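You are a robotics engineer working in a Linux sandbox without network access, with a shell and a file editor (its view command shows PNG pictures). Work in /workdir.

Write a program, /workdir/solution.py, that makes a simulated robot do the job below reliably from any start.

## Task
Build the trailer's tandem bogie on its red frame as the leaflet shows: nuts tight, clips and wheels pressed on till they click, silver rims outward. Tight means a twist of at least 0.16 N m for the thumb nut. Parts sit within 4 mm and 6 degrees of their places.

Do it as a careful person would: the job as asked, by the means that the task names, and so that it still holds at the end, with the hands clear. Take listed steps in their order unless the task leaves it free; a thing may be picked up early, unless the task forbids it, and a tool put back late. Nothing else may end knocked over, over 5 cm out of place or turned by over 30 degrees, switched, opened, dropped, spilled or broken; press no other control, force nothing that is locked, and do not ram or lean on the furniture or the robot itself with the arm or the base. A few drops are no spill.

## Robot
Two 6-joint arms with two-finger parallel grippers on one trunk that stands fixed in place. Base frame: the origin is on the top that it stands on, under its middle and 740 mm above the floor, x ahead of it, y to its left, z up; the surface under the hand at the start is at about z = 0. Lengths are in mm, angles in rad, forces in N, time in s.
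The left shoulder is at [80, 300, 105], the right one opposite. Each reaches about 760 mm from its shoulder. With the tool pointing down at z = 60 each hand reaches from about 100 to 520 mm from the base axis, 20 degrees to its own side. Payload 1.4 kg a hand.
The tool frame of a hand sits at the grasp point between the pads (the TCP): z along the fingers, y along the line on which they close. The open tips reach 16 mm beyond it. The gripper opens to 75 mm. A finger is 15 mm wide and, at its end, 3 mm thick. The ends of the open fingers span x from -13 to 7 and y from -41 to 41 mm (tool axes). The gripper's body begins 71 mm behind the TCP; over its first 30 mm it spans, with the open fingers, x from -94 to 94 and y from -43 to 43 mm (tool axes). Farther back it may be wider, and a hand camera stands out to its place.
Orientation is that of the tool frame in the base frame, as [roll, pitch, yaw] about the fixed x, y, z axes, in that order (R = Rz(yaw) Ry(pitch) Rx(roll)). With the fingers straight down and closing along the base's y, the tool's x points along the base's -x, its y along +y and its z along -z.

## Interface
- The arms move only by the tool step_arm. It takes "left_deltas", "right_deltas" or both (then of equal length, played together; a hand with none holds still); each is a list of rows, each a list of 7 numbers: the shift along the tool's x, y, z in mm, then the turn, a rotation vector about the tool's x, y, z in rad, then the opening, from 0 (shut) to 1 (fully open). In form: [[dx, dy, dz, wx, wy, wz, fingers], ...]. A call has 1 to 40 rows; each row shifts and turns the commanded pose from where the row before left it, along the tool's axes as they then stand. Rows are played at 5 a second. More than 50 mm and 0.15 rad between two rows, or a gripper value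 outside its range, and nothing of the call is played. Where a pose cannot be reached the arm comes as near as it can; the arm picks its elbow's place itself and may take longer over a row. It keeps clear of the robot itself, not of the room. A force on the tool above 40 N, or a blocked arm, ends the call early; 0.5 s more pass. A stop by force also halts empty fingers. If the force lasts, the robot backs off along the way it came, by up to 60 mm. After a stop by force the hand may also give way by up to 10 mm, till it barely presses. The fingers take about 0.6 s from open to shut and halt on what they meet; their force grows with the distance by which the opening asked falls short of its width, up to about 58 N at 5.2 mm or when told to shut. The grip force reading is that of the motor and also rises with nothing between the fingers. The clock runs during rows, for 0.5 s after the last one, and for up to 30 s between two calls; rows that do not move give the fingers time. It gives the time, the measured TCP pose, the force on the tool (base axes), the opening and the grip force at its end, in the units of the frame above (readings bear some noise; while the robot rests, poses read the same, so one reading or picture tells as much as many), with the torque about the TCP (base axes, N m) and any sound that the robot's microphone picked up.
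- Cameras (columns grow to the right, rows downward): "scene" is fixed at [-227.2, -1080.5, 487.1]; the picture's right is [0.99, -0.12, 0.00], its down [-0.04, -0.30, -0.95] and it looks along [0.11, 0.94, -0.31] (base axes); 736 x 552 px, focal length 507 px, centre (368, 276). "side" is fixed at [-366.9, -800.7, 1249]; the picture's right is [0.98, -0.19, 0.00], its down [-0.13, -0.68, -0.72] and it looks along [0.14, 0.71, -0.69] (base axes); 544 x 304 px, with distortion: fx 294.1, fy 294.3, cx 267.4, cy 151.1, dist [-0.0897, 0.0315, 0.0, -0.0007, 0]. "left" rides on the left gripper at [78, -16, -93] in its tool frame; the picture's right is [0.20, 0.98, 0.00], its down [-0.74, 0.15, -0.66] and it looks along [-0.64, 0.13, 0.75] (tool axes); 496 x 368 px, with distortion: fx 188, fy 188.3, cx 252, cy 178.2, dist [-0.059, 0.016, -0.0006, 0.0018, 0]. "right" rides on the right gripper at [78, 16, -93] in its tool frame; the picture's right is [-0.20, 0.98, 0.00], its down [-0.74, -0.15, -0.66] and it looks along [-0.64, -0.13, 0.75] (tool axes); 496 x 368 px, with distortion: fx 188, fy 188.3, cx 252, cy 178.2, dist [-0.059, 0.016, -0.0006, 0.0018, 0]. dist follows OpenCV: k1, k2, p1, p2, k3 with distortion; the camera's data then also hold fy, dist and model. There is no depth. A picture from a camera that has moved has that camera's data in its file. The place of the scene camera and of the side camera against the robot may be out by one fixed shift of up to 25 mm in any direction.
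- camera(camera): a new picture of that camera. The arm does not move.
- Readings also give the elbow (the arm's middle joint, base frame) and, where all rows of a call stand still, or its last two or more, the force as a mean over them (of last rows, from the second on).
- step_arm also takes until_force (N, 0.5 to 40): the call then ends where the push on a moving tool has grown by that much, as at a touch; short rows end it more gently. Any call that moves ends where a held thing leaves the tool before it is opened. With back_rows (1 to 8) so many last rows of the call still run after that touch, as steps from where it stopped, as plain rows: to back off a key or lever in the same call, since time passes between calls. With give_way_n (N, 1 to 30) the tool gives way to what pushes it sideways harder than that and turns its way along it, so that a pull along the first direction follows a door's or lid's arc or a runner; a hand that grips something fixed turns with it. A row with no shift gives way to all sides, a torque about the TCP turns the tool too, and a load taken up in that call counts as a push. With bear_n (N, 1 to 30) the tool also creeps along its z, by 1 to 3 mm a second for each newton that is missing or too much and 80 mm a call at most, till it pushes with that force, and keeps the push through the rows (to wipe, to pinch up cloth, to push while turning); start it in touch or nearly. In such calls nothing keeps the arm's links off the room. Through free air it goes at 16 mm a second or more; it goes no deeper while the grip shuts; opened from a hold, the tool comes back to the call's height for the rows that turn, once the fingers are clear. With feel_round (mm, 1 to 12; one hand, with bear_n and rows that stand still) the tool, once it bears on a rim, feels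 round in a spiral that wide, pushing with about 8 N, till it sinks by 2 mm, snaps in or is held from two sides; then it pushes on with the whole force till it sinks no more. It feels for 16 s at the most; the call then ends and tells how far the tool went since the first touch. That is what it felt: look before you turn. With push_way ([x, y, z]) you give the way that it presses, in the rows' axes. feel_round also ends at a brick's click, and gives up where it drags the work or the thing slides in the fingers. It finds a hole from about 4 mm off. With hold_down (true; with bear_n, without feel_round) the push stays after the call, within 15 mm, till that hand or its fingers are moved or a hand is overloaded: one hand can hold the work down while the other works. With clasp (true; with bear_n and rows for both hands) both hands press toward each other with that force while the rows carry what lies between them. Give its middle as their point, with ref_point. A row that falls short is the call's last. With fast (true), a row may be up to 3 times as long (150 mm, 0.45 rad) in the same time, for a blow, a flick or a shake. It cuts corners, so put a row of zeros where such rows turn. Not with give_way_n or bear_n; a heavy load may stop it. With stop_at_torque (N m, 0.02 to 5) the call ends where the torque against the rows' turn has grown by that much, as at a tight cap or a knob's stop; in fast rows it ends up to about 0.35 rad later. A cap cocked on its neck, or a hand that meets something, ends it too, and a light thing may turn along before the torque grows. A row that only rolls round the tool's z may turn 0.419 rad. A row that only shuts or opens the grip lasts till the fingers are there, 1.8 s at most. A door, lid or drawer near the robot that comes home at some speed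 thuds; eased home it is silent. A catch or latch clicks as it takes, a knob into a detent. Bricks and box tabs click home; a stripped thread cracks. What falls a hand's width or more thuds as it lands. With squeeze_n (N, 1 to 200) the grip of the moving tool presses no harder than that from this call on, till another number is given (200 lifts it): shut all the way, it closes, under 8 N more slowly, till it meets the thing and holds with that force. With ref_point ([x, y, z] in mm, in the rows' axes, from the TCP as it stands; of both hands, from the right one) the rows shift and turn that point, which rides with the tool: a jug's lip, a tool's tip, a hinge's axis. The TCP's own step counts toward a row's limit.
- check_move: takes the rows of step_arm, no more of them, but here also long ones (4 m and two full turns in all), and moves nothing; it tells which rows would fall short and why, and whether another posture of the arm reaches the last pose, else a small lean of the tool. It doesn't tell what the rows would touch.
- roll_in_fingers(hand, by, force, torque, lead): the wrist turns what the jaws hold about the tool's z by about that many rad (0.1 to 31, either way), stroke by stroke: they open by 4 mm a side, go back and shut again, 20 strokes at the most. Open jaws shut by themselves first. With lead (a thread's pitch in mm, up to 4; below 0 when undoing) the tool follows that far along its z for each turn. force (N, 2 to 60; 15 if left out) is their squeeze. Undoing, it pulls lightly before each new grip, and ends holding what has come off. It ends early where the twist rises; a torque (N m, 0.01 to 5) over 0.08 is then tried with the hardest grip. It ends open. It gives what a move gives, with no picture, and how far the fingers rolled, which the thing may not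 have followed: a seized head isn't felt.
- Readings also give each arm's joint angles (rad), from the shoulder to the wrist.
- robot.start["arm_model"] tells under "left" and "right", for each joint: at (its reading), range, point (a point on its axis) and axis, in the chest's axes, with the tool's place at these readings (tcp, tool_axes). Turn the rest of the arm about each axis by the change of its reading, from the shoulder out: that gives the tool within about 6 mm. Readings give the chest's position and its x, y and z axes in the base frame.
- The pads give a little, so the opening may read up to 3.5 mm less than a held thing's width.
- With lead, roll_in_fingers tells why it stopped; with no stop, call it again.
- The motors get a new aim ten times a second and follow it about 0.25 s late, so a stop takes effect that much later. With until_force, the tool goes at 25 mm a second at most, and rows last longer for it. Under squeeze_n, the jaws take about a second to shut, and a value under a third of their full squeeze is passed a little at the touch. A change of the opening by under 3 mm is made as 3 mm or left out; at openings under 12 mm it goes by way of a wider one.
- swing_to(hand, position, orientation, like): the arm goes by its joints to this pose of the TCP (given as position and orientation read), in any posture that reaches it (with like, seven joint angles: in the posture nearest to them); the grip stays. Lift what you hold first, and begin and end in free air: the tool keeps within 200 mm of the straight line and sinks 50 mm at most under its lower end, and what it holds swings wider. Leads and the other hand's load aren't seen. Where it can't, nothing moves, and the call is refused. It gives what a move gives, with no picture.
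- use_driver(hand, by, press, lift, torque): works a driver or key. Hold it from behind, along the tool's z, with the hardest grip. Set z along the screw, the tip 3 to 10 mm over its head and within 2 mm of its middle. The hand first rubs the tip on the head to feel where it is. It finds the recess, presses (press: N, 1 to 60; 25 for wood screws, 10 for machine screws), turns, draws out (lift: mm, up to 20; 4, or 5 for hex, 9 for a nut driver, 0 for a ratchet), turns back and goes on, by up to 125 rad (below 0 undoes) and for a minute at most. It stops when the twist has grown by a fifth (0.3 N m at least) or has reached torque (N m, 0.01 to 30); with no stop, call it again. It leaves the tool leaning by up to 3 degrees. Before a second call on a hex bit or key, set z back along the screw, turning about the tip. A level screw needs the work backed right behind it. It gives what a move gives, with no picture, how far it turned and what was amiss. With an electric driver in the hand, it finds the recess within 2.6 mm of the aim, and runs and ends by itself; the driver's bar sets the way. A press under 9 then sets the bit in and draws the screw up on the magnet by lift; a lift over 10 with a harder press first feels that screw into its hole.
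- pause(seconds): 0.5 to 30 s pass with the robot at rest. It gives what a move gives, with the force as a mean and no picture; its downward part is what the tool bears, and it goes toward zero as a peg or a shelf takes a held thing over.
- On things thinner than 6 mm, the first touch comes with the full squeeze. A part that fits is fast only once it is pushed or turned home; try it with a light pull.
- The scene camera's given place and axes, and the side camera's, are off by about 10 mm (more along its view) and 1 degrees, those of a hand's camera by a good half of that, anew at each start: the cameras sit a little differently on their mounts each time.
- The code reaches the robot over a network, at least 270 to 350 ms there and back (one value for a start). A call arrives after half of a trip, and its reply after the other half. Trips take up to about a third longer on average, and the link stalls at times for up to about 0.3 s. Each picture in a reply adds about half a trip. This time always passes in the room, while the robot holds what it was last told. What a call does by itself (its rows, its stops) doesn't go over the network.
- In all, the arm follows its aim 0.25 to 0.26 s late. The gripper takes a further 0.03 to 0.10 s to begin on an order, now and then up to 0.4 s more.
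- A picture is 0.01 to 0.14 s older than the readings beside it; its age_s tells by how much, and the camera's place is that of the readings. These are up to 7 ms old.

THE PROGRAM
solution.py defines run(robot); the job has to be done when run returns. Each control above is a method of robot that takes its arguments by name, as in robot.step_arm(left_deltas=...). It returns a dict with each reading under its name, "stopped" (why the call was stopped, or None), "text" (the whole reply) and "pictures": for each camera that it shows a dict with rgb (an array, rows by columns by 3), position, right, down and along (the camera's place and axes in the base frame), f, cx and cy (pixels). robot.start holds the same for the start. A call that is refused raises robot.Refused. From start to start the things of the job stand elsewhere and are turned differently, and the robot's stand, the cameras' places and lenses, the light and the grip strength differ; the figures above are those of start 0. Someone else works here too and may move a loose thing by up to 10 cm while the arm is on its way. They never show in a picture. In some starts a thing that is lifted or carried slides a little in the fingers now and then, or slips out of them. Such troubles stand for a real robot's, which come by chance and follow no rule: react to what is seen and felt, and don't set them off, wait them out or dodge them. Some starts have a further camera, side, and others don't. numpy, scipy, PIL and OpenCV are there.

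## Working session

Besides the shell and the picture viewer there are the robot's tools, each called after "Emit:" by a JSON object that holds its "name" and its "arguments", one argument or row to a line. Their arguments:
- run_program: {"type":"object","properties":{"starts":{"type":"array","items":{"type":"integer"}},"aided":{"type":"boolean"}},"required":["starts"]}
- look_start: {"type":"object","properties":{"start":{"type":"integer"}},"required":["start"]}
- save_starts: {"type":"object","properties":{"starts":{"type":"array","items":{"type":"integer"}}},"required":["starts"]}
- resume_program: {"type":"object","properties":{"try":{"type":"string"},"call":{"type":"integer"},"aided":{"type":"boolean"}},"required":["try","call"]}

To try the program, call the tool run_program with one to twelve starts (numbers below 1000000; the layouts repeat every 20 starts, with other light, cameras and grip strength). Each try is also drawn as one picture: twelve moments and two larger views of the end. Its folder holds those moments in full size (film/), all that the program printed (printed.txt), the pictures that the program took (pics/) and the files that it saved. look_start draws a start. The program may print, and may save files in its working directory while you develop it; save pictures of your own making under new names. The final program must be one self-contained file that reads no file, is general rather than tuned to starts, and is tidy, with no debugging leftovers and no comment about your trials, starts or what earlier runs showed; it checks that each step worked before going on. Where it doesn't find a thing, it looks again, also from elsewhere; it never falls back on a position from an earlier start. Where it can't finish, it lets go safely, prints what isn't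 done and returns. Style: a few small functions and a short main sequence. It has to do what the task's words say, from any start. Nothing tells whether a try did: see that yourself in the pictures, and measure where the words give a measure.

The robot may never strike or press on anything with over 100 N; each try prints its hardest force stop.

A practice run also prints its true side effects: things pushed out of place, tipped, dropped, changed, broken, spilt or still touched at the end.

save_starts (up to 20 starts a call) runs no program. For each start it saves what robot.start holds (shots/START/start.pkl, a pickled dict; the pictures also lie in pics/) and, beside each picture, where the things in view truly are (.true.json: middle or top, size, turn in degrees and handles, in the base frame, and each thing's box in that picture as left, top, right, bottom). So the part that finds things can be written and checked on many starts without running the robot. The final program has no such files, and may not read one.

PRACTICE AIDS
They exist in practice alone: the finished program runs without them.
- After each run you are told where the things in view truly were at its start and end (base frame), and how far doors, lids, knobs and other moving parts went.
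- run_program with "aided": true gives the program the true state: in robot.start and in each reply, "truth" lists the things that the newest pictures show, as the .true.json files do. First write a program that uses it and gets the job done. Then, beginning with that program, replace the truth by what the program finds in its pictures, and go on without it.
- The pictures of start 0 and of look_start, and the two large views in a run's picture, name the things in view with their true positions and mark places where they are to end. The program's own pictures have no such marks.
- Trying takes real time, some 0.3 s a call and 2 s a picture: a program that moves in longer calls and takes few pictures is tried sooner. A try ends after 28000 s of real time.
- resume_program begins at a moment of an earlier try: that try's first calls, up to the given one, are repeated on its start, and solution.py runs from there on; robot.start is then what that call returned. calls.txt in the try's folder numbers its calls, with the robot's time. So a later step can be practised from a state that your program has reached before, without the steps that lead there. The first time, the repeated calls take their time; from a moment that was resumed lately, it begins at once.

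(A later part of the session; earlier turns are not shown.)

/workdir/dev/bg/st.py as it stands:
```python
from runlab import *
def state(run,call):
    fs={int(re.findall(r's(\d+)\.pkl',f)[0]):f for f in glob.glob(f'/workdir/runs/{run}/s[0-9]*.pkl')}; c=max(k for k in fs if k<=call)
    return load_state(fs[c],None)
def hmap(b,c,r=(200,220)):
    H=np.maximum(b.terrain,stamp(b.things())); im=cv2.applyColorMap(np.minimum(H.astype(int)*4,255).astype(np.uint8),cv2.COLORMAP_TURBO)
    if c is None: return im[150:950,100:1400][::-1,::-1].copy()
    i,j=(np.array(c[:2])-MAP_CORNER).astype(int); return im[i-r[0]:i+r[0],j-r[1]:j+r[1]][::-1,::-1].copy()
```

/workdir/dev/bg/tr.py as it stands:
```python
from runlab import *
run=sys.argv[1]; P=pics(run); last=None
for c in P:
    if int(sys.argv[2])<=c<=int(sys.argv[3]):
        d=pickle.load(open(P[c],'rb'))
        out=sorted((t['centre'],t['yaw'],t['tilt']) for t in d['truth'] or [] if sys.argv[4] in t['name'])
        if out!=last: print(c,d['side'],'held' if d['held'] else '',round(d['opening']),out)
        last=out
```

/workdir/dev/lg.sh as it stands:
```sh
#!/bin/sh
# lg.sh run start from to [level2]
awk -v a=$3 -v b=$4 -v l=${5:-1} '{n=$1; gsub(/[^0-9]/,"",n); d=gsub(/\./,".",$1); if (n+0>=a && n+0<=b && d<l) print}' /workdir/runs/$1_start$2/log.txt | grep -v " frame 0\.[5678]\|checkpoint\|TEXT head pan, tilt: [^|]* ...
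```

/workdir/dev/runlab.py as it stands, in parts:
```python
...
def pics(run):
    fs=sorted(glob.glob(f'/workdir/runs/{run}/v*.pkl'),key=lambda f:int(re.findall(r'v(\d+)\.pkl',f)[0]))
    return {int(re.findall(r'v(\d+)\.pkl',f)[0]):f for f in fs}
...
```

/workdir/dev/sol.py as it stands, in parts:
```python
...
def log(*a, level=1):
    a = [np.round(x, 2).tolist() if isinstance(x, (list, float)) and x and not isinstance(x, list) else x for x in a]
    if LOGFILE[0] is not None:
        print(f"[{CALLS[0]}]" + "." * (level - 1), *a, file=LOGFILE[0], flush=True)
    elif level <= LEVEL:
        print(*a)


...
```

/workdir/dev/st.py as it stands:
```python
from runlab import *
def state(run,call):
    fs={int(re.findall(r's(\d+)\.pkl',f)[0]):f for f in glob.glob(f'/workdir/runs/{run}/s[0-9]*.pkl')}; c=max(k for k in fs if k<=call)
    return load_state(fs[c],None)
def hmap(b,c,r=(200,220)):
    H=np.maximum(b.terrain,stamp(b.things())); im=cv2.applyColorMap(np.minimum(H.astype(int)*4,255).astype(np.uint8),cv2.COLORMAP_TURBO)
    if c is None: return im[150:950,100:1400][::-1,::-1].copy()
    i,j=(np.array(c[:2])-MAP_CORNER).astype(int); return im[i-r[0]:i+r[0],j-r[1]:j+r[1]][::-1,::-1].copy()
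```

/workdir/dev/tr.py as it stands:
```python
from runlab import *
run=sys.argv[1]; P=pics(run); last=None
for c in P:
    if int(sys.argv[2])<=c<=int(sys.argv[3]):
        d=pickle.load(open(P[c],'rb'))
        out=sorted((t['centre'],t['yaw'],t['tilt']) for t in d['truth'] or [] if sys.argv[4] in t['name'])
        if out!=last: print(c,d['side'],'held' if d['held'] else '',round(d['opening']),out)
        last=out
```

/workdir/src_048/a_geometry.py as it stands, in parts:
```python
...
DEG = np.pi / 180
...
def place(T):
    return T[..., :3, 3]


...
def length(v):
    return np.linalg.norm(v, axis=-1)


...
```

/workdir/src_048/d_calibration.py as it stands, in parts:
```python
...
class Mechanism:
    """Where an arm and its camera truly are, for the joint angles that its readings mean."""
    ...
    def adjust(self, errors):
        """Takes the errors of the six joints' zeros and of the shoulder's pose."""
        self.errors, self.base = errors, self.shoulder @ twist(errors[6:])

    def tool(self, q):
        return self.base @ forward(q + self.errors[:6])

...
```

```bash
cd /workdir/dev; cat > /tmp/t.py <<'E'
from st import *
for run in sorted(glob.glob('/workdir/runs/04[5-8]_start*')):
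    run=run.split('/')[-1]; P=pics(run); out=[]
    for l in open(f'/workdir/runs/{run}/log.txt'):
        m=re.match(r'\[(\d+)\] load (\S+) \[(.*)\] \[(.*)\] (\S+)',l)
        if m and int(m[1]) in P:
            d=pickle.load(open(P[int(m[1])],'rb'))
            if d['held'] and d['held'][0]=='axle':
                a=Mechanism(d['side']); a.adjust(d['errors']); T=a.tool(d['q'])@d['held'][1]
                ax=[t for t in d['truth'] or [] if t['name']=='axle' and t['size'][0]>100 and length(np.array(t['centre'])-place(T))<35]
                sp=[round((t['foot_top_z'][1]-t['foot_top_z'][0]-32)/118/DEG) for t in ax]
                out.append(f"{m[1]}:q{m[2]} was{np.degrees(T[2,2]):.0f} d{float(m[4].split()[1]):.0f} true{sp}")
    print(run,' | '.join(out))
E
OMP_NUM_THREADS=1 PYTHONPATH=.:$PYTHONPATH python /tmp/t.py | cut -c1-330
```

```text
045_start41 606:q0.44 was-0 d-0 true[0] | 640:q0.47 was0 d0 true[0]
045_start43 585:q0.41 was-0 d-4 true[2] | 588:q0.47 was-0 d0 true[1] | 633:q0.46 was-0 d0 true[0] | 636:q0.45 was0 d-0 true[1]
045_start44 569:q0.5 was0 d-1 true[0] | 572:q0.55 was0 d-1 true[1] | 649:q0.42 was-0 d-0 true[0] | 651:q0.48 was0 d0 true[0]
045_start45 688:q0.33 was-0 d-0 true[1] | 726:q0.46 was0 d-0 true[0]
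045_start47 565:q0.57 was0 d0 true[0] | 618:q0.51 was0 d0 true[1] | 622:q0.58 was1 d0 true[1]
045_start50 583:q0.66 was-0 d-1 true[0] | 619:q0.72 was-1 d1 true[2] | 648:q0.52 was-0 d-1 true[0] | 655:q0.53 was0 d-1 true[1]
045_start51 882:q0.38 was-1 d0 true[1] | 948:q0.53 was0 d0 true[1] | 978:q0.46 was-0 d-1 true[0]
045_start52 878:q0.45 was-0 d2 true[0] | 909:q0.43 was0 d-0 true[0]
045_start55 668:q0.58 was-0 d0 true[0] | 698:q0.47 was0 d-0 true[0]
045_start57 927:q0.63 was-0 d0 true[0] | 959:q0.59 was0 d-0 true[0]
046_start53 947:q0.52 was0 d1 true[0] | 995:q0.54 was-0 d0 true[0] | 1064:q0.53 was0 d-5 true[0]
046_start56 603:q0.54 was-0 d0 true[0] | 607:q0.52 was0 d1 true[0] | 637:q0.48 was-0 d-1 true[0]
047_start58 604:q0.54 was-0 d-1 true[0] | 635:q0.52 was-0 d-1 true[0]
047_start59 704:q0.48 was-0 d1 true[0] | 746:q0.54 was0 d-0 true[1] | 813:q0.6 was1 d-0 true[1] | 916:q0.63 was0 d1 true[0] | 954:q0.39 was0 d0 true[0] | 1023:q0.51 was-0 d1 true[1] | 1074:q0.53 was0 d0 true[1] | 1166:q0.51 was0 d-0 true[1] | 1288:q0.57 was-0 d-1 true[1] | 1316:q0.42 was-0 d1 true[0] | 1321:q0.48 was0 d-0 true[2
047_start64 626:q0.51 was0 d1 true[1] | 667:q0.43 was0 d2 true[0]
047_start67 586:q0.45 was-0 d0 true[0] | 617:q0.42 was-0 d0 true[1]
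047_start69 630:q0.54 was0 d-0 true[0] | 634:q0.58 was-0 d1 true[0] | 685:q0.52 was-0 d0 true[0]
047_start71 1014:q0.53 was-0 d-0 true[1] | 1051:q0.52 was-0 d0 true[0] | 1118:q0.5 was-0 d-1 true[0]
047_start72 599:q0.69 was-0 d-0 true[0] | 632:q0.58 was0 d-0 true[0]
047_start73 540:q0.43 was-0 d-1 true[0] | 575:q0.45 was-0 d0 true[0]
047_start76 555:q0.42 was0 d-0 true[1] | 590:q0.46 was0 d-1 true[0]
047_start77 655:q0.62 was-0 d-0 true[1] | 705:q0.66 was0 d0 true[0] | 768:q0.48 was-0 d-0 true[0] | 828:q0.52 was-0 d-0 true[0] | 910:q0.52 was0 d-0 true[0] | 1022:q0.56 was-1 d-1 true[0] | 1057:q0.5 was-0 d-1 true[1] | 1116:q0.54 was0 d3 true[1]
048_start63 556:q0.63 was-0 d-10 true[0] | 623:q0.66 was0 d1 true[9] | 729:q0.66 was1 d-0 true[7] | 846:q0.6 was0 d-0 true[8] | 877:q0.47 was0 d0 true[0] | 880:q0.51 was0 d0 true[0] | 914:q0.49 was-0 d-1 true[0] | 947:q0.49 was-0 d-0 true[0]
048_start65 648:q0.53 was-0 d-0 true[1] | 685:q0.5 was-0 d0 true[1]
048_start70 735:q0.63 was-0 d0 true[0] | 771:q0.65 was-1 d-1 true[2] | 833:q0.48 was0 d-0 true[0] | 849:q0.46 was0 d-1 true[0]
048_start75 595:q0.4 was-0 d-0 true[0] | 627:q0.44 was0 d-0 true[0]
048_start79 577:q0.51 was-0 d0 true[0] | 610:q0.46 was-0 d1 true[2] | 647:q0.36 was0 d0 true[0]
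048_start82 623:q0.45 was-0 d-0 true[0] | 654:q0.54 was0 d0 true[1]
048_start88 814:q0.5 was-0 d-0 true[0] | 845:q0.39 was-0 d-0 true[0]
048_start91 942:q0.37 was0 d-0 true[1] | 978:q0.52 was1 d-1 true[2] | 1012:q0.43 was0 d1 true[1]
048_start94 574:q0.47 was-0 d-1 true[0] | 614:q0.65 was-0 d0 true[0]
048_start97 574:q0.48 was-0 d-0 true[1] | 623:q0.37 was-0 d1 true[2] | 656:q0.45 was-0 d-0 true[0]
```

```bash
cd /workdir/dev; W=170 ./lg.sh 048 79 505 565 2 | grep -v "cheapest"; python tr.py 048_start79 400 580 axle | cut -c1-100; echo; W=210 ./lg.sh 048 65 850 950 2 | grep -v "cheapest"
```

```text
[509]. settle 2 [-0.4 0.7 1. ] [0.1 -0.1 -0.2]
[511] TEXT stopped in row 11 (right hand): the torque grew by the amount asked
[512] resync [0.2 -0.3 -0.2] 21.33
[512] stroke False True 63 22.7 22.7 [0.06, 0.0, -0.06] [-2.7, -1.6, -1.1] [0.3 1. 0. ]
[517]. settle 2 [-0.2 0.3 -0. ] [-0. 0. 0.2]
[519] TEXT stopped in row 12 (right hand): the torque grew by the amount asked
[520] resync [-0.1 0.1 0.1] 15.48
[520] stroke True True 26 23.8 21.9 [-0.01, 0.01, -0.02] [0.7, 0.6, 0.3] [-0.2 1.3 -0.4]
[524] SEATED thumb nut 1 (0.72, [0.0, 0.0, -1.0]) (0.37, [0.0, 0.0, 6.0])
[524] choose axle [[6.0, 2.1], [4.6, 2.6]] stops 0 [0. 6.] 0 1
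[525]. route 0.8
[526]. arrived 1
[527]. route 1.6
[528]. arrived 1
[529] inspect axle right (369.8,-216.6,13.3 yaw -26 z [-0.43, -0.9, -0.0]) 0.23 [7.6 -20. -2.3]
[529] TROUBLE the axle isn't where it was
[530]. route 0.2
[531]. arrived 2
[532]. route 1.3
[533]. arrived 2
[534]. route 1.8
[535]. arrived 3
[537]. route 2.1
[538]. arrived 1
[539] searched axle [('(138.5,-175.3,16.2 yaw 27 z [0.46, -0.89, -0.0])', np.float64(0.65)), ('(446.6,-170.2,18.1 yaw -96 z [-0.99, 0.1, 0.01])', np.float64(0.54))]
[539] choose axle [[4.6, 2.6], [2.1, 0.2]] stops 0 [0. 6.] 1 0
[540]. route 2.0
[541]. arrived 4
[542]. route 1.1
[543]. arrived 1
[544] inspect axle right (446.7,-170.6,17.0 yaw -96 z [-0.99, 0.11, -0.0]) 0.62 [0.1 -0.4 -1.1]
[544] choose axle [[4.6, 2.6], [2.1, 0.2]] stops 0 [0. 6.] 1 0
[544]. route 0.4
[545]. arrived 2
[546]. settle 1 [-0.8 -0. 0.7] [-0.2 0. 0.1]
[547] hover axle 0.55 [0.2 0.2 -0.1] [0.1 0.2 -0.1] (445.6,-170.5,29.0 yaw 174 z [0.18, -0.02, -0.98])
[555]. settle 2 [-1. -0.4 -0.9] [-0. 0.3 -0.1]
[556] gripped -1.4 12.7 [0.9 0. -0. ]
[557] TROUBLE the grip on the axle is wrong
[559] choose axle [[4.6, 2.6], [60.0, 60.0]] stops 0 [6. 6.] 0 1
[559]. route 6.0
[560]. arrived 2
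[561]. route 1.3
[562]. arrived 1
[563] inspect axle right (138.5,-175.4,17.1 yaw 27 z [0.45, -0.89, 0.01]) 0.69 [0. -0.1 0.9]
[563] choose axle [[4.2, 2.4], [60.0, 60.0]] stops 0 [6. 6.] 0 1
[563]. route 1.6
[564]. arrived 1
[564]. settle 0 [0.7 0. 1.1] [-0. -0.4 -0.2]
[565] hover axle 0.58 [-0.2 0.4 -0. ] [0.4 -0.3 0.2] (138.0,-174.4,29.1 yaw -63 z [0.0, -0.01, -1.0])
408 right  39 [([133.0, -176.0, 16.0], 117.0, 0), ([391.0, 90.0, 7.0], -89.0, 0), ([438.0, -168.0, 1
561 right  75 [([133.0, -176.0, 16.0], 117.0, 0), ([391.0, 90.0, 7.0], -89.0, 0), ([438.0, -168.0, 1
577 right held 9 [([318.0, -78.0, 78.0], 91.0, 1), ([391.0, 90.0, 7.0], -89.0, 0), ([438.0, -168.0, 

[857] press 22 [0.2 -0. 1.9] [-3.1, -2.4, 1.7]
[858] TEXT heard: snap
[858] pressed [-0.1 0. 1.3] snap
[860] SEATED clip 1 (0.82, [-0.0, 1.0, -1.0]) (0.48, [0.0, -1.0, 6.0])
[860] choose clip [[41.5]] stops 720 [0.] 0 0
[860]. route 2.2
[862] wake left [0.5 2.3 -1.1]
[863] resync [0.4 -0.3 0.2] 7.91
[863]. route 0.8
[864]. arrived 3
[865]. route 0.4
[866]. arrived 1
[867]. route 0.4
[868]. arrived 2
[869] inspect clip left (140.5,350.1,3.6 yaw -156 z [0.0, -0.0, 1.0]) 0.74 [-1.7 0.6 -1. ]
[869] choose clip [[43.0]] stops 720 [0.] 0 0
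[870]. route 2.5
[871]. arrived 1
[871]. settle 0 [-0.8 0.1 0.7] [0.1 0.2 0. ]
[872] hover clip 0.8 [0.5 0.3 0.2] [-0.1 -0.1 -0.4] (146.8,352.9,14.5 yaw -156 z [-0.46, -0.2, -0.87])
[874] TEXT left hand out of reach, approached as far as the arm can: row 1 (row 1: the arm would meet the robot's body; short by 4.0 mm and 0.017 rad)
[875] resync [-0.1 0.4 0.1] 20.82
[875] TROUBLE the arm fell short
[877] choose clip [[50.5]] stops 720 [0.] 0 0
[877]. route 6.8
[878]. arrived 0
[879]. route 0.4
[880]. arrived 2
[882]. route 0.0
[883]. arrived 0
[884] inspect clip left (141.8,349.5,5.7 yaw 22 z [0.0, -0.0, 1.0]) 0.84 [0.8 -1. 1.9]
[884] choose clip [[50.8]] stops 720 [0.] 0 0
[885]. route 2.5
[886]. arrived 1
[886]. settle 0 [-0. -0.6 0.2] [-0.2 0.2 0.4]
[887] hover clip 0.89 [-0.9 0.9 0.1] [-0.1 0. 0.4] (148.2,352.0,16.6 yaw -158 z [-0.46, -0.19, -0.87])
[890] TEXT left hand out of reach, approached as far as the arm can: row 1 (row 1: the arm would meet the robot's body; short by 7.0 mm and 0.017 rad)
[891] resync [0.2 -0.3 0.2] 21.0
[891] TROUBLE the arm fell short
[893] choose clip [[59.4]] stops 720 [0.] 0 0
[894]. route 7.4
[895]. arrived 1
[896]. route 0.5
[897]. arrived 0
[898]. route 0.5
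[899]. arrived 3
[900] inspect clip left (141.5,349.6,5.5 yaw 23 z [0.0, 0.0, 1.0]) 0.81 [0.5 -0.8 -0.4]
[900] choose clip [[58.8]] stops 720 [0.] 0 0
[900]. route 2.4
[901]. arrived 2
[901]. settle 0 [-0.9 1.1 0.7] [0.3 -0. 0.4]
[902] hover clip 0.88 [-0.4 0.8 0.2] [-0.1 -0. 0.5] (147.8,352.3,16.3 yaw -157 z [-0.46, -0.19, -0.87])
[905] TEXT left hand out of reach, approached as far as the arm can: row 1 (row 1: the arm would meet the robot's body; short by 7.0 mm and 0.0 rad)
[906] resync [0. -0. 0.1] 20.94
[906] TROUBLE the arm fell short
[908] choose clip [[60.0]] stops 720 [0.] 0 0
[908] awkward 31.4 Grip(width=np.float64(29.0), mounts=False, slant=0.2617993877991494)
[908]. route 7.4
[909]. arrived 2
[910]. route 0.5
[911]. arrived 1
[912]. route 0.5
[913]. arrived 1
[914] inspect clip left (141.1,350.3,5.4 yaw 22 z [0.0, -0.0, 1.0]) 0.83 [0. -0.1 -0.3]
[914] choose clip [[60.0]] stops 720 [0.] 0 0
[914] awkward 37.8 Grip(width=np.float64(29.0), mounts=False, slant=-0.2617993877991494)
[914]. route 6.3
[915]. arrived 1
[915]. settle 0 [1. -0.7 -0. ] [-0.3 -0. 0.1]
[916] hover clip 0.82 [-0.3 0.7 0.2] [0.1 0. -0. ] (148.5,349.9,19.9 yaw -158 z [-0.54, 0.06, -0.84])
[918] TEXT left hand out of reach, approached as far as the arm can: row 1 (row 1: the arm would meet the robot's body; short by 4.0 mm and 0.0 rad)
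[919] resync [0.1 -0.3 0.2] 18.93
[919] TROUBLE the arm fell short
[921] choose clip [[60.0]] stops 720 [0.] 0 0
[921] awkward 46.5 Grip(width=np.float64(29.0), mounts=False, slant=-0.2617993877991494)
[922]. route 7.5
[923]. arrived 2
[924]. route 0.5
[925]. arrived 2
[926]. route 0.5
[927]. arrived 1
[928] inspect clip left (141.7,349.5,6.5 yaw 22 z [0.0, -0.0, 1.0]) 0.79 [0.9 -1.5 0.9]
[928] choose clip [[60.0]] stops 720 [0.] 0 0
[928] awkward 44.9 Grip(width=np.float64(29.0), mounts=False, slant=-0.2617993877991494)
[929]. route 6.5
[930]. arrived 0
[930]. settle 0 [0.1 0.3 0.1] [-0.1 -0. 0.2]
[931] hover clip 0.79 [-0.8 0.9 0. ] [0.1 0. 0. ] (149.1,349.1,21.0 yaw -158 z [-0.54, 0.06, -0.84])
[933] TEXT left hand out of reach, approached as far as the arm can: row 1 (row 1: the arm would meet the robot's body; short by 6.0 mm and 0.0 rad)
[934] resync [-0.1 -0. 0.2] 18.51
[934] TROUBLE the arm fell short
[936] choose clip [[60.0]] stops 720 [0.] 0 0
[936] awkward 47.1 Grip(width=np.float64(29.0), mounts=False, slant=0.2617993877991494)
[937]. route 7.2
[938]. arrived 1
[939]. route 0.5
[940]. arrived 1
[941]. route 0.6
[942]. arrived 1
[943] inspect clip left (141.1,350.3,5.1 yaw 22 z [0.0, -0.0, 1.0]) 0.8 [0.1 -0.1 -1.5]
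[943] choose clip [[60.0]] stops 720 [0.] 0 0
[943] awkward 47.0 Grip(width=np.float64(29.0), mounts=False, slant=0.2617993877991494)
[943]. route 4.2
[944]. arrived 1
[944]. settle 0 [-0.3 1. -0.3] [0.2 0.2 -0.2]
[945] hover clip 0.83 [0.3 -0.4 -0. ] [0. -0. 0.4] (146.1,355.6,19.6 yaw -158 z [-0.35, -0.42, -0.84])
```

```bash
cd /workdir/runs; grep -H "would meet" 04[3-8]_start*/log.txt | sed 's/TEXT //; s/hand out of reach, approached as far as the arm can://; s/log.txt//; s/the arm would meet//' | cut -c1-140; cd ../dev; W=200 ./lg.sh 048 65 944 1010 | grep -v "cheapest\|route"; W=200 ./lg.sh 045 45 700 1300 | grep "clip" | grep -v "SEATED\|led in\|hover" | head -40
```

```text
043_start42/:[1060] right  row 1 (row 1:  the robot's body; short by 5.0 mm and 0.017 rad)
044_start62/:[1045] left  row 19 (row 19:  the other arm; short by 19.0 mm and 0.07 rad)
044_start74/:[815] left  row 34 (row 34:  the other arm; short by 18.0 mm and 0.052 rad)
045_start43/:[388] right  row 37 (row 37:  the other arm; short by 31.0 mm and 0.087 rad)
045_start45/:[969] left  row 1 (row 1:  the robot's body; short by 5.0 mm and 0.0 rad)
045_start57/:[408] left  row 23 (row 23:  the robot's body; short by 11.0 mm and 0.052 rad)
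045_start57/:[413] left  row 24 (row 24:  the robot's body; short by 22.0 mm and 0.105 rad)
047_start64/:[895] right  row 17 (row 17:  the other arm; short by 16.0 mm and 0.087 rad)
047_start77/:[181] right  row 37 (row 37:  the other arm; short by 30.0 mm and 0.07 rad)
048_start65/:[874] left  row 1 (row 1:  the robot's body; short by 4.0 mm and 0.017 rad)
048_start65/:[890] left  row 1 (row 1:  the robot's body; short by 7.0 mm and 0.017 rad)
048_start65/:[905] left  row 1 (row 1:  the robot's body; short by 7.0 mm and 0.0 rad)
048_start65/:[918] left  row 1 (row 1:  the robot's body; short by 4.0 mm and 0.0 rad)
048_start65/:[933] left  row 1 (row 1:  the robot's body; short by 6.0 mm and 0.0 rad)
048_start82/:[1117] left  row 14 (row 14:  the other arm; short by 4.0 mm and 0.017 rad)
048_start82/:[1195] right  row 1 (row 1:  the robot's body; short by 6.0 mm and 0.017 rad)
[945] hover clip 0.83 [0.3 -0.4 -0. ] [0. -0. 0.4] (146.1,355.6,19.6 yaw -158 z [-0.35, -0.42, -0.84])
[956] gripped 2.2 23.8 [-1.9 0. 1.4]
[956] drop inf 21.5 (220.0,-30.0,7.5 yaw 20 z [0.0, 0.0, 1.0]) 0.0
[959] load 0.92 [0.5 -0. 5.6] [-0.1 -1.9 0.1] 22.7
[970] choose clip [[8.7]] stops 0 [0.] 0 0
[978] inspect clip left (219.9,-33.1,5.7 yaw -161 z [-0.0, -0.0, 1.0]) 0.76 [-4. -4.8 -1.8]
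[978] choose clip [[8.7]] stops 0 [0.] 0 0
[985] hover clip 0.56 [-0.1 1.3 0.1] [0.1 -0.1 0.2] (216.9,-34.1,18.3 yaw -161 z [0.32, 0.11, -0.94])
[993] gripped 0.9 23.1 [0.2 0. 0.9]
[998] load 0.59 [1.2 0.1 -1.8] [-0. -3. 0.1] 23.0
[1009] led in clip 0 0 2.5 [-0.4 0.2 0.5] [1.5, 0.1, 1.2] (446.7,47.3,75.9 yaw 99 z [0.05, -0.3, -0.95])
[758] choose clip [[10.8, 8.4, 7.0, 1.1], [60.0, 60.0, 60.0, 60.0], [60.0, 60.0, 60.0, 9.5], [10.8, 10.0, 7.0, 1.1]] stops 0 [0. 0. 0. 0.] 3 2
[766] inspect clip left (351.1,426.8,3.2 yaw -150 z [0.0, 0.0, 1.0]) 0.66 [-0.4 1.4 0.1]
[766] choose clip [[10.5, 8.7, 6.7, 0.8], [60.0, 60.0, 60.0, 60.0], [60.0, 60.0, 60.0, 9.2], [10.5, 9.8, 6.7, 0.8]] stops 0 [0. 0. 0. 0.] 3 2
[811] choose clip [[8.7, 7.3, 4.7], [60.0, 60.0, 60.0], [60.0, 60.0, 12.9]] stops 0 [0. 0. 0.] 0 1
[818] inspect clip right (173.4,80.2,7.0 yaw -23 z [-0.0, 0.0, 1.0]) 0.78 [-0.6 -0.3 0.7]
[818] choose clip [[9.0, 7.0, 5.0], [60.0, 60.0, 60.0], [60.0, 60.0, 13.2]] stops 0 [0. 0. 0.] 0 1
[868] choose clip [[60.0, 60.0], [60.0, 9.5]] stops 0 [0. 0.] 1 3
[876] inspect clip left (392.9,262.3,4.6 yaw -133 z [-0.0, 0.0, 1.0]) 0.73 [-0.3 0.7 -1.2]
[876] choose clip [[60.0, 60.0], [60.0, 9.2]] stops 0 [0. 0.] 1 3
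[907] choose clip [[60.0, 60.0], [8.7, 2.2]] stops 0 [0. 0.] 1 3
[913] inspect clip left (213.7,0.2,6.3 yaw -149 z [0.0, 0.0, 1.0]) 0.69 [3.7 -0.6 -1.2]
[913] choose clip [[60.0, 60.0], [8.7, 2.2]] stops 0 [0. 0.] 1 3
[956] choose clip [[48.3]] stops 720 [0.] 0 0
[963] inspect clip left (139.7,348.7,4.2 yaw -158 z [0.0, 0.0, 1.0]) 0.8 [-2.6 -0.6 1.2]
[963] choose clip [[53.6]] stops 720 [0.] 0 0
[972] choose clip [[60.0]] stops 720 [0.] 0 0
[979] inspect clip left (139.7,348.8,4.6 yaw -158 z [0.0, 0.0, 1.0]) 0.78 [-0.3 0.6 0.4]
[979] choose clip [[60.0]] stops 720 [0.] 0 0
[1006] choose clip [[13.1]] stops 0 [0.] 0 0
[1013] inspect clip left (212.3,0.7,5.8 yaw -161 z [-0.0, 0.0, 1.0]) 0.69 [-0.8 -1.5 -1.7]
[1013] choose clip [[13.1]] stops 0 [0.] 0 0
```

```bash
cd /workdir/dev; W=190 ./lg.sh 048 91 50 330 | grep -v "cheapest\|route\|wake\|resync"; python tr.py 048_start91 100 330 "leaf spring" | cut -c1-150
```

```text
[51] fingers left 0.56 [5.1 -4.5 -1.7 0. -0.8 -0.1]
[51] fingers right 0.65 [1.7 -3.4 0.4 -0.1 1.1 0.2]
[51] calibrated 20 [array([-0.8, 0.4, 0.3, -5.4, 2. , -2. ]), array([-1.3, 0.3, -0.6, -0.4, 1.1, -1.4])]
[51] calibrated 18 [array([-0.9, 0.5, 0.3, -5.5, 2.1, -2. ]), array([-1.4, 0.5, -0.6, -0.3, 1.1, -1.3])]
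[51] calibrated 18 [array([-0.9, 0.3, 0.6, -5.7, 2. , -1.9]), array([-1.3, 0.4, -0.3, -0.5, 1. , -1.4])]
[51] pair (211.4,-192.0,48.4 yaw 167 z [0.23, 0.97, -0.0]) 0.61
[51] pair (252.3,178.5,46.4 yaw 179 z [0.02, 1.0, -0.0]) 0.61
[51] shine -0.85 0 (204.7,-219.9,50.0 yaw 167 z [0.23, 0.97, -0.0])
[51] shine -3.44 0 (218.1,-164.1,50.0 yaw 167 z [0.23, 0.97, -0.0])
[51] shine 4.25 0 (251.8,149.8,50.0 yaw 179 z [0.02, 1.0, -0.0])
[51] shine 1.17 0 (252.9,207.2,50.0 yaw 179 z [0.02, 1.0, -0.0])
[51] calibrated 48 [array([-0.8, 0.5, 0.6, -5.7, 2.1, -2. ]), array([-1.2, 0.5, -0.2, -0.7, 1. , -1.3])]
[51] calibrated 47 [array([-0.8, 0.4, 0.6, -5.7, 2.1, -2.1]), array([-1.2, 0.5, -0.4, -0.5, 1.1, -1.3])]
[51] pair (211.1,-192.1,48.4 yaw 167 z [0.23, 0.97, -0.0]) 0.63
[51] pair (253.4,176.7,45.6 yaw -1 z [-0.01, -1.0, -0.0]) 0.53
[51] shine -0.9 0 (204.5,-220.0,50.0 yaw 167 z [0.23, 0.97, -0.0])
[51] shine -3.47 0 (217.6,-164.2,50.0 yaw 167 z [0.23, 0.97, -0.0])
[51] shine -1.13 0 (253.6,205.4,50.0 yaw -1 z [-0.01, -1.0, -0.0])
[51] shine -4.27 0 (253.1,148.0,50.0 yaw -1 z [-0.01, -1.0, -0.0])
[51] found wheel (204.5,-220.0,50.0 yaw 167 z [-0.23, -0.97, 0.0]) 0.73 0.9
[51] found wheel (217.6,-164.2,50.0 yaw 167 z [-0.23, -0.97, 0.0]) 0.73 3.47
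[51] found wheel (253.6,205.4,50.0 yaw -1 z [0.01, 1.0, 0.0]) 0.63 1.13
[51] found wheel (253.1,148.0,50.0 yaw -1 z [0.01, 1.0, 0.0]) 0.63 4.27
[51] found axle (262.3,-38.2,15.8 yaw -33 z [-0.54, -0.84, 0.0]) 0.69 0
[51] found axle (576.0,-286.8,17.7 yaw -172 z [-0.13, 0.99, -0.0]) 0.66 0
[51] found leaf spring (432.8,301.4,6.8 yaw 92 z [-0.89, -0.45, 0.0]) 0.63 0
[51] found leaf spring (532.2,390.9,10.9 yaw 29 z [-0.0, 0.0, 1.0]) 0.62 0
[51] found clip (219.2,286.8,4.7 yaw 81 z [0.0, 0.0, 1.0]) 0.73 0
[51] found clip (384.5,132.0,6.9 yaw -17 z [0.0, 0.0, 1.0]) 0.71 0
[51] found clip (328.1,489.9,4.3 yaw -175 z [-0.0, -0.0, 1.0]) 0.7 0
[51] found thumb nut (374.6,202.0,5.3 yaw -138 z [-0.0, 0.0, 1.0]) 0.69 0
[51] found thumb nut (374.0,380.5,3.8 yaw 73 z [-0.0, 0.0, 1.0]) 0.67 0
[51] found washer (333.9,96.4,2.0 yaw -140 z [-0.0, 0.0, 1.0]) 0.65 0
[51] found washer (510.6,306.4,13.5 yaw 123 z [-0.0, 0.0, 1.0]) 0.53 0
[51] found clip (652.1,341.1,6.5 yaw -36 z [-0.0, -0.0, 1.0]) 0.38 0
[51] site 25.8 17.2 [-40. 0. 0.]
[86] dragged -0.7 11.9 [1.9, 1.5, 0.1] [2.4 0.7 -0.5] [0.3 -0.7 -0.3]
[94] sought [np.float64(0.75), np.float64(0.76), np.float64(0.75), np.float64(0.76)] [1.6 -1.5 1.3] [0. 0.1 0.2]
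[94] choose leaf spring [[60.0, 60.0], [5.6, 6.5]] stops 0 [0. 0.] 1 0
[102] inspect leaf spring left (530.4,390.8,11.5 yaw 29 z [-0.0, -0.01, 1.0]) 0.75 [-1.8 -0.1 0.6]
[102] choose leaf spring [[60.0, 60.0], [4.8, 5.9]] stops 0 [0. 0.] 1 0
[105] hover leaf spring 0.58 [0.7 0.8 -0.1] [-0.2 -0.3 0.2] (528.9,393.5,20.1 yaw 119 z [0.17, -0.29, -0.94])
[112] gripped -0.5 13.3 [0.2 0. -0.5]
[118] load 0.66 [1.6 0.1 -1.2] [0.4 -0.1 0.2] 13.3
[129] led in leaf spring 0 0 31.0 [-0.7 0.8 25.8] [2.8, -2.3, 7.1] (403.4,-0.9,63.9 yaw 92 z [0.01, -0.35, -0.94])
[144] led in leaf spring 0 2.2 31.3 [1.3 -1.1 26.1] [-4.8, 4.0, -0.2] (403.4,-0.9,63.9 yaw 92 z [0.01, -0.35, -0.94])
[166] led in leaf spring 0 -2.2 8.0 [-0.3 0.3 2.8] [-1.8, 0.8, 4.8] (403.4,-0.9,63.9 yaw 92 z [0.01, -0.35, -0.94])
[170] SEATED leaf spring 0 (0.53, [-0.0, 0.0, 1.0]) (0.35, [-0.0, -1.0, 4.0])
[170] choose leaf spring [[23.8]] stops 405 [0.] 0 1
[174] inspect leaf spring left (430.6,302.7,6.8 yaw 172 z [-0.89, -0.45, -0.0]) 0.66 [-2.2 1.3 0.1]
[174] choose leaf spring [[23.8]] stops 405 [0.] 0 1
[176] hover leaf spring 0.61 [0.1 0.3 -0.2] [0.1 -0.5 -0.8] (392.6,342.2,17.3 yaw -153 z [0.57, 0.29, -0.77])
[183] TROUBLE the fingers met something
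[185] choose leaf spring [[32.1]] stops 405 [0.] 0 1
[189] inspect leaf spring left (435.7,302.7,6.5 yaw 152 z [-0.92, -0.4, -0.01]) 0.72 [4.9 -0.3 -0.1]
[189] choose leaf spring [[32.1]] stops 405 [0.] 0 1
[191] hover leaf spring 0.56 [0. 0.6 -0.2] [0.2 -0.2 -0.8] (399.7,344.2,16.8 yaw -156 z [0.59, 0.26, -0.76])
[196] TROUBLE the fingers met something
[198] choose leaf spring [[37.1]] stops 405 [0.] 0 1
[202] inspect leaf spring left (439.5,303.0,6.3 yaw -169 z [-0.93, -0.36, -0.0]) 0.71 [3.8 -0.3 -0. ]
[202] choose leaf spring [[37.4]] stops 405 [0.] 0 1
[205] hover leaf spring 0.6 [-0.2 0.6 -0. ] [-0.1 -0.2 0.1] (443.8,305.8,18.3 yaw 111 z [0.06, -0.16, -0.98])
[210] gripped 0.2 11.6 [0.1 0. 0.2]
[210] drop inf 37.2 (170.0,20.0,7.3 yaw 40 z [-0.77, -0.64, 0.0]) 0.0
[213] load 0.47 [0.1 0.3 0.3] [0.2 -0.1 0.2] 11.6
[225] choose leaf spring [[21.4]] stops 391 [0.] 0 1
[232] inspect leaf spring right (171.6,19.5,8.2 yaw -77 z [-0.77, -0.63, -0.0]) 0.74 [1.5 -0. 0.9]
[232] choose leaf spring [[20.8]] stops 391 [0.] 0 1
[236] hover leaf spring 0.6 [0.9 -0. 0.1] [0.1 0. 0.6] (192.3,-31.3,18.0 yaw -141 z [0.5, 0.41, -0.77])
[242] TEXT stopped in row 1 (right hand): the force on the tool passed its limit at 40 N (the readings are from after the stop)
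[243] TROUBLE stopped in row 1 (right hand): the force on the tool passed its limit at 40 N (the readings are from after the stop)
[245] choose leaf spring [[25.2]] stops 392 [0.] 0 1
[253] inspect leaf spring left (173.8,23.7,6.9 yaw 131 z [-0.72, -0.69, 0.0]) 0.69 [1.2 4.3 -1.5]
[253] choose leaf spring [[25.5]] stops 383 [0.] 0 1
[257] hover leaf spring 0.46 [0.9 0.4 0.2] [0.2 1. 0.8] (198.4,-25.2,16.8 yaw 44 z [0.36, 0.35, -0.87])
[266] TROUBLE the fingers met something
[268] choose leaf spring [[29.4]] stops 380 [0.] 0 1
[276] inspect leaf spring right (177.0,26.1,8.2 yaw -95 z [-0.71, -0.7, -0.01]) 0.78 [2.4 2. 1.1]
[276] choose leaf spring [[29.4]] stops 380 [0.] 0 1
[279] hover leaf spring 0.69 [0.5 0.1 0. ] [-0.2 -0.1 0.1] (202.1,-22.8,17.9 yaw -136 z [0.46, 0.46, -0.76])
[287] gripped 0.4 16.3 [0.7 0. 0.1]
[287] drop inf 19.5 (340.0,-290.0,11.0 yaw 100 z [0.0, 0.0, 1.0]) -1.0
[290] load 0.72 [-0.2 -0.3 0.4] [-0. 2.9 -1.3] 16.3
[305] choose leaf spring [[4.2]] stops 0 [0.] 0 1
[309] inspect leaf spring right (339.5,-286.5,10.8 yaw 100 z [0.0, 0.01, 1.0]) 0.79 [-0.9 4.3 -0.2]
[309] choose leaf spring [[4.2]] stops 0 [0.] 0 1
[313] hover leaf spring 0.63 [0.2 0. -0. ] [0.3 -0.1 0. ] (334.5,-287.3,18.7 yaw -169 z [0.49, 0.08, -0.87])
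[318] gripped 0.4 13.3 [-0.7 0. 0.9]
[327] load 0.62 [0.9 -0. -1.5] [-0.1 0.4 -0.1] 13.3
100 left  75 [([410.0, 313.0, 7.0], 28.0, 90), ([507.0, 404.0, 11.0], -149.0, 0)]
118 left held 13 [([393.0, 11.0, 89.0], -177.0, 0), ([410.0, 313.0, 7.0], 28.0, 90)]
170 left  28 [([392.0, 10.0, 51.0], -177.0, 0), ([410.0, 313.0, 7.0], 28.0, 90)]
187 left  75 [([392.0, 10.0, 51.0], -177.0, 0), ([414.0, 313.0, 7.0], 25.0, 90)]
200 left  75 [([392.0, 10.0, 51.0], -177.0, 0), ([418.0, 314.0, 7.0], 22.0, 90)]
213 left held 12 [([160.0, 26.0, 32.0], -108.0, 91), ([392.0, 10.0, 51.0], -177.0, 0)]
230 right  74 [([159.0, 25.0, 7.0], 41.0, 90), ([392.0, 10.0, 51.0], -177.0, 0)]
251 left  75 [([162.0, 29.0, 7.0], 45.0, 90), ([392.0, 10.0, 51.0], -177.0, 0)]
274 right  75 [([164.0, 32.0, 7.0], 46.0, 90), ([392.0, 10.0, 51.0], -177.0, 0)]
290 right held 16 [([337.0, -271.0, 28.0], 102.0, 10), ([392.0, 10.0, 51.0], -177.0, 0)]
307 right  75 [([334.0, -274.0, 11.0], 102.0, 0), ([392.0, 10.0, 51.0], -177.0, 0)]
327 right held 13 [([392.0, 10.0, 51.0], -177.0, 0), ([459.0, 14.0, 86.0], -176.0, 1)]
```

```bash
cd /workdir/dev; f() { W=160 ./lg.sh 048 $1 $2 $3 | grep -v "cheapest\|route\|wake\|resync"; echo; }; f 70 160 200; f 70 800 850; f 70 1360 1410; f 88 1255 1320; f 75 660 770; f 75 1085 1125
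```

```text
[160] likely leaf spring (361.2,-110.3,51.0 yaw 89 z [0.0, 0.0, 1.0]) 2 [('(360.5,-90.6,74.0 yaw 168 z [-0.37, 0.05, -0.93])', np.float64(0.33))]
[160] likely leaf spring (270.6,252.2,16.1 yaw -92 z [-0.15, 0.01, 0.99]) 0 []
[160] likely leaf spring (323.0,354.1,8.8 yaw 153 z [-0.34, 0.94, -0.0]) 1 []
[160] searched leaf spring [('(493.2,14.7,12.0 yaw -101 z [-0.02, -0.11, 0.99])', np.float64(0.55))]
[160] choose leaf spring [[3.2]] stops 0 [0.] 0 0
[168] inspect leaf spring right (493.1,11.6,14.6 yaw 80 z [-0.0, 0.0, 1.0]) 0.73 [-0.1 -3.1 2.7]
[168] choose leaf spring [[3.8]] stops 0 [0.] 0 0
[171] hover leaf spring 0.45 [-0.5 0.3 0.1] [-0.9 0.3 -0.2] (488.1,12.5,22.5 yaw 170 z [0.49, -0.09, -0.87])
[177] gripped -0.2 13.2 [-0.7 0. 0.1]
[182] load 0.66 [1.4 0. -0.4] [-0. -0.4 -0.1] 13.2
[182] frame 0.38 [0.7 -1. 1.1] [-0.5 0. -0.2]
[189] sought [np.float64(0.68), np.float64(0.71), np.float64(0.7), np.float64(0.69)] [0.6 -1.5 1.1] [0.3 0.1 0.1]
[189] TROUBLE the frame may have moved
[196] load 0.67 [0.2 0.1 0.2] [-0.1 0.3 -0. ] 13.2
[196] frame 0.39 [1. -0.8 1.1] [-0.4 -0.1 -0. ]

[801] gripped -1.6 9.2 [-0.7 0. 0.1]
[802] TEXT stopped in row 6 (right hand): the held thing left the tool
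[803] TROUBLE stopped in row 6 (right hand): the held thing left the tool
[812] likely axle (414.2,-80.5,57.0 yaw 178 z [0.03, 1.0, -0.0]) 2 [('(425.0,-69.2,27.7 yaw -4 z [-0.07, -1.0, -0.0])', np.float64(0.35))]
[812] likely axle (434.3,-413.5,15.5 yaw 124 z [0.83, 0.56, -0.0]) 1 []
[812] likely axle (608.2,-361.1,15.1 yaw 165 z [0.26, 0.97, 0.01]) 1 []
[812] likely axle (166.4,-121.1,16.4 yaw -159 z [-0.35, 0.93, 0.01]) 4 [('(165.1,-122.7,17.3 yaw 22 z [0.37, -0.93, -0.0])', np.float64(0.68))]
[812] searched axle [('(165.1,-122.7,17.3 yaw 22 z [0.37, -0.93, -0.0])', np.float64(0.68))]
[812] choose axle [[3.9]] stops 0 [0.] 0 0
[819] inspect axle left (166.0,-123.1,15.9 yaw -158 z [-0.38, 0.93, -0.0]) 0.68 [0.9 -0.5 -1.4]
[819] choose axle [[3.6]] stops 0 [0.] 0 0
[822] hover axle 0.56 [0.2 -0.6 -0.6] [-0.2 -0.6 -0.3] (164.1,-118.4,26.8 yaw 112 z [0.19, -0.46, -0.87])
[829] gripped -0.4 9.5 [-1. 0. -0.4]
[833] load 0.48 [-0.1 -0. -2.8] [0.1 -0.3 0.3] 9.5
[833] frame 0.46 [-0.5 4.9 0.2] [-0.3 0.2 0.4]
[841] sought [np.float64(0.49), np.float64(0.49), np.float64(0.48), np.float64(0.48)] [0.5 1.8 0.6] [0.6 0.1 -0. ]
[841] TROUBLE the frame may have moved
[849] load 0.46 [2.5 0. 2.6] [0.1 -0.6 0.2] 9.0
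[849] frame 0.49 [-0.2 1.3 0.1] [0.6 -0.1 -0.5]

[1366] led in wheel 2 2.2 0.6 [-0.4 0.6 0. ] [-3.1, 4.5, -1.1] (406.0,-7.9,90.3 yaw 178 z [0.35, -0.0, -0.94])
[1371] frame 0.43 [0. 0.9 0.3] [0.1 0.1 0.2]
[1380] sought [np.float64(0.62), np.float64(0.43), np.float64(0.62), np.float64(0.62)] [1.4 1.5 0.7] [0.3 -0.1 0.2]
[1380] TROUBLE the frame may have moved
[1382] SEATED wheel 2 (0.66, [-0.0, 0.0, -1.0]) (0.29, [0.0, 3.0, 0.0]) (0.33, [0.0, 6.0, 0.0]) (0.0, [0.0, 12.0, 0.0])
[1400] pinched 25 55.2 
[1401] pinched 25 55.2 
[1402] TEXT heard: snap
[1402] pinched 35 54.9 snap
[1405] frame 0.4 [-5.3 -0.3 -0. ] [-0. -0.3 -0.3]
[1405] SEATED wheel 2 (0.28, [-2.0, -0.0, 0.0]) (0.31, [-2.0, 4.0, 0.0])
[1407] SEATED wheel 2 (0.46, [0.0, -1.0, -0.0]) (0.36, [1.0, 6.0, -1.0])
[1407] choose wheel [[1.0]] stops 0 [0.] 0 3

[1268] TEXT heard: snap
[1268] pinched 25 55.6 snap
[1271] SEATED wheel 3 (0.57, [0.0, -1.0, -2.0]) (0.34, [6.0, -1.0, -0.0])
[1271] choose wheel [[4.8, 5.5], [7.0, 60.0]] stops 0 [0. 0.] 0 1
[1281] inspect wheel right (316.2,169.1,50.1 yaw -180 z [-0.0, 1.0, 0.0]) 0.59 [-0.5 -0.4 0.1]
[1281] shine 0.29 2.68 (316.2,169.1,50.1 yaw -180 z [-0.0, 1.0, 0.0])
[1281] choose wheel [[4.5, 5.3], [6.7, 60.0]] stops 0 [0. 0.] 0 1
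[1281] TROUBLE a pose is out of reach
[1283] choose wheel [[5.7, 5.7], [6.7, 60.0]] stops 0 [0. 0.] 0 1
[1289] inspect wheel right (316.1,169.3,50.1 yaw -180 z [-0.01, 1.0, 0.0]) 0.59 [-0.1 0.2 0. ]
[1289] shine 0.25 1.76 (316.1,169.3,50.1 yaw -180 z [-0.01, 1.0, 0.0])
[1289] choose wheel [[5.7, 5.7], [6.7, 60.0]] stops 0 [0. 0.] 0 1
[1293] hover wheel 0.52 [-0.5 0.5 0.2] [0.4 -0. 1.1] (284.6,169.1,69.5 yaw -180 z [0.87, 0.01, -0.5])
[1301] gripped -0.3 25.7 [-0.2 0. -0.2]
[1307] load 0.47 [-1.5 -0.5 -1.1] [0.1 -0.2 -0.2] 25.7

[661] SEATED axle 1 (0.54, [1.0, -1.0, -0.0]) (0.37, [0.0, 0.0, 6.0])
[665] load 0.53 [-1. 0.1 0.1] [-0.1 1.4 0.1] 23.1
[676] led in clip 3 0 1.1 [-0. -0.5 1.1] [-4.5, 4.5, -0.8] (296.7,-30.4,73.3 yaw 93 z [0.01, -0.2, -0.98])
[694] press 22 [-0.3 1.1 3.2] [0.5, -0.5, 8.5]
[695] press 28 [-0.8 1.4 3.9] [-1.2, 0.5, 2.3]
[696] press 33 [-1.5 2.8 4.4] [-1.4, 3.1, -1.8]
[697] press 37 [-1.7 2.3 4. ] [-2.3, 2.7, 0.9]
[698] press 44 [-1.1 2.7 4.2] [0.7, -2.6, 2.5]
[699] TEXT stopped in row 10 (left hand): the arm was blocked (hand on something outside)
[700] pressed [-1.7 2.1 4.1] 
[700] TROUBLE the clip isn't fast
[702] choose clip [[60.0, 60.0, 60.0, 60.0], [12.8, 11.3, 7.8, 3.9], [60.0, 60.0, 60.0, 60.0], [25.4, 15.7, 10.6, 10.5]] stops 0 [0. 0. 0. 0.] 1 3
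[709] inspect clip left (297.5,-33.3,61.7 yaw 93 z [0.0, 0.0, 1.0]) 0.72 [0.1 -1. 1.7]
[709] choose clip [[60.0, 60.0, 60.0, 60.0], [10.7, 8.4, 6.7, 2.5], [60.0, 60.0, 60.0, 60.0], [25.4, 15.7, 10.6, 10.5]] stops 0 [0. 0. 0. 0.] 1 3
[712] hover clip 0.8 [-0.2 0.5 0.1] [-0.1 -0. -1.1] (297.4,-32.2,74.7 yaw 93 z [0.01, -0.17, -0.98])
[717] gripped -0.4 23.4 [-0.5 0. -0.3]
[725] SEATED axle 1 (0.53, [1.0, -1.0, 0.0]) (0.42, [-0.0, 0.0, 6.0])
[728] load 0.54 [-0.3 0.1 0.4] [-0.1 2.4 0.1] 23.4
[739] led in clip 3 0 1.6 [-0.2 0.1 1.6] [-2.2, 1.8, 4.1] (296.7,-29.1,72.6 yaw 93 z [0.01, -0.21, -0.98])
[757] press 22 [0.2 -1.3 3.7] [2.2, -4.0, 7.4]
[758] press 28 [-0.4 -0.9 4.5] [-3.1, 4.0, -1.3]
[759] press 33 [-0.4 -0.9 4.5] [-3.6, 4.7, -2.4]
[760] press 37 [-0.8 0.2 3.3] [0.3, -1.1, -0.7]
[761] press 44 [-1.1 0.1 3.2] [1.5, -1.6, 2.3]
[762] TEXT stopped in row 9 (left hand): the arm was blocked (hand on something outside)
[763] pressed [-1.2 -0.2 3.2] 
[763] TROUBLE the clip isn't fast
[765] choose clip [[60.0, 60.0, 60.0, 60.0], [12.4, 11.1, 11.1, 3.9], [60.0, 60.0, 60.0, 60.0], [25.0, 15.7, 12.8, 10.5]] stops 0 [0. 0. 0. 0.] 1 3

[1088] led in wheel 1 0 0.1 [0. -0.1 -0.6] [2.2, 0.5, 1.2] (313.5,-137.7,90.9 yaw -177 z [0.16, -0.02, -0.99])
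[1101] TROUBLE the fingers met something
[1105] SEATED wheel 1 (0.67, [0.0, -0.0, -1.0]) (0.41, [1.0, -3.0, -1.0]) (0.51, [1.0, -6.0, -1.0]) (0.43, [1.0, -12.0, -1.0])
[1118] TEXT heard: snap
[1118] pinched 25 55.2 snap
[1121] SEATED wheel 1 (0.62, [1.0, 0.0, -1.0]) (0.33, [1.0, -6.0, -0.0])
[1121] choose wheel [[0.3, 2.1, 5.2], [60.0, 1.0, 4.1], [60.0, 1.2, 4.3]] stops 0 [0. 0. 12.] 0 0
[1123] hover wheel 0.64 [-0.9 -0.6 0.2] [0.6 0.2 1.7] (294.2,-428.9,85.3 yaw -162 z [0.16, 0.06, -0.98])
```

```bash
cd /workdir/dev; W=150 ./lg.sh 048 75 764 850 | grep -v "cheapest\|route\|wake\|resync\|choose"; python tr.py 048_start75 660 850 clip | tr -d '()[]' | awk '{s=$1" "$2" "; for(i=4;i<=NF;i++) s=s" "$i; print s}' | cut -c1-200;  python tr.py 048_start75 660 850 "leaf"; python runlab.py 048_start75 665:z 680:z 709:z 743:z
```

```text
[772] inspect clip left (297.0,-30.1,60.6 yaw 90 z [0.0, -0.0, 1.0]) 0.71 [-0.5 2.1 0.6]
[780] gripped 0.6 23.1 [0.9 0. 0.4]
[785] SEATED axle 1 (0.55, [1.0, -0.0, 0.0]) (0.36, [-0.0, -1.0, 6.0])
[786] load 0.56 [-0.3 0.2 -1.9] [-0.1 3.1 0.1] 23.1
[799] led in clip 3 0 1.2 [0.1 -0.5 1.2] [-0.9, 1.6, 2.6] (297.2,-30.3,72.9 yaw 93 z [0.01, -0.23, -0.97])
[817] press 22 [0.2 0. 3.3] [-3.5, 3.6, 1.6]
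[818] press 28 [0.1 0.3 4.1] [0.3, 0.1, 1.5]
[819] TEXT heard: snap
[819] pressed [-0.3 0.3 2.7] snap
[821] SEATED clip 3 (0.85, [-0.0, -1.0, -0.0]) (0.52, [-1.0, 1.0, 5.0])
[828] inspect clip left (206.7,225.0,6.9 yaw -91 z [0.0, -0.0, 1.0]) 0.72 [-0.3 0.3 0.9]
[832] hover clip 0.76 [-0.4 -0.5 -0.1] [0.2 -0. -0.2] (206.7,228.1,19.6 yaw 89 z [-0.0, -0.34, -0.94])
[837] gripped 0.2 23.3 [0.4 0. 0. ]
[840] SEATED axle 0 (0.56, [0.0, 0.0, 1.0]) (0.34, [0.0, -0.0, 6.0])
[841] load 0.62 [2. 0.3 -1.7] [-0. 3.3 0. ] 23.1
661 left  23 203.0, 223.0, 7.0, 90.0, 0, 294.0, -32.0, 77.0, -87.0, 0, 340.0, 104.0, 7.0, -5.0, 0
665 left  23 203.0, 223.0, 7.0, 90.0, 0, 294.0, -36.0, 79.0, -87.0, 0, 340.0, 104.0, 7.0, -5.0, 0
681 left  203.0, 223.0, 7.0, 90.0, 0, 293.0, -35.0, 62.0, -88.0, 0, 340.0, 104.0, 7.0, -5.0, 0, 368.0, -159.0, 7.0, 160.0, 0
704 left  203.0, 223.0, 7.0, 90.0, 0, 292.0, -35.0, 62.0, -89.0, 0, 340.0, 104.0, 7.0, -5.0, 0
706 left  203.0, 223.0, 7.0, 90.0, 0, 292.0, -35.0, 62.0, -89.0, 0, 340.0, 104.0, 7.0, -5.0, 0, 368.0, -159.0, 7.0, 160.0, 0
709 left  203.0, 223.0, 7.0, 90.0, 0, 292.0, -35.0, 62.0, -89.0, 0, 340.0, 104.0, 7.0, -5.0, 0
725 left  23 203.0, 223.0, 7.0, 90.0, 0, 292.0, -33.0, 74.0, -87.0, 1, 340.0, 104.0, 7.0, -5.0, 0
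728 left  23 203.0, 223.0, 7.0, 90.0, 0, 294.0, -35.0, 79.0, -87.0, 0, 340.0, 104.0, 7.0, -5.0, 0
744 left  203.0, 223.0, 7.0, 90.0, 0, 293.0, -33.0, 62.0, -87.0, 0, 340.0, 104.0, 7.0, -5.0, 0, 368.0, -159.0, 7.0, 160.0, 0
767 left  203.0, 223.0, 7.0, 90.0, 0, 292.0, -32.0, 60.0, -87.0, 0, 340.0, 104.0, 7.0, -5.0, 0
769 left  203.0, 223.0, 7.0, 90.0, 0, 292.0, -32.0, 60.0, -87.0, 0, 340.0, 104.0, 7.0, -5.0, 0, 368.0, -159.0, 7.0, 160.0, 0
772 left  203.0, 223.0, 7.0, 90.0, 0, 292.0, -32.0, 60.0, -87.0, 0, 340.0, 104.0, 7.0, -5.0, 0
785 left  23 203.0, 223.0, 7.0, 90.0, 0, 293.0, -36.0, 78.0, -88.0, 0, 340.0, 104.0, 7.0, -5.0, 0
804 left  203.0, 223.0, 7.0, 90.0, 0, 293.0, -35.0, 62.0, -88.0, 0, 340.0, 104.0, 7.0, -5.0, 0, 368.0, -159.0, 7.0, 160.0, 0
821 left  203.0, 223.0, 7.0, 90.0, 0, 292.0, -35.0, 60.0, -88.0, 0, 340.0, 104.0, 7.0, -5.0, 0, 368.0, -159.0, 7.0, 160.0, 0
823 left  203.0, 223.0, 7.0, 90.0, 0, 292.0, -35.0, 60.0, -88.0, 0, 340.0, 104.0, 7.0, -5.0, 0
840 left  23 292.0, -35.0, 60.0, -88.0, 0, 340.0, 104.0, 7.0, -5.0, 0, 397.0, -30.0, 79.0, 93.0, 0
841 left  23 292.0, -35.0, 60.0, -88.0, 0, 340.0, 104.0, 7.0, -5.0, 0, 397.0, -29.0, 79.0, 93.0, 0
661 left held 23 [([344.0, -32.0, 51.0], -87.0, 0), ([348.0, -100.0, 51.0], 93.0, 0)]
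```

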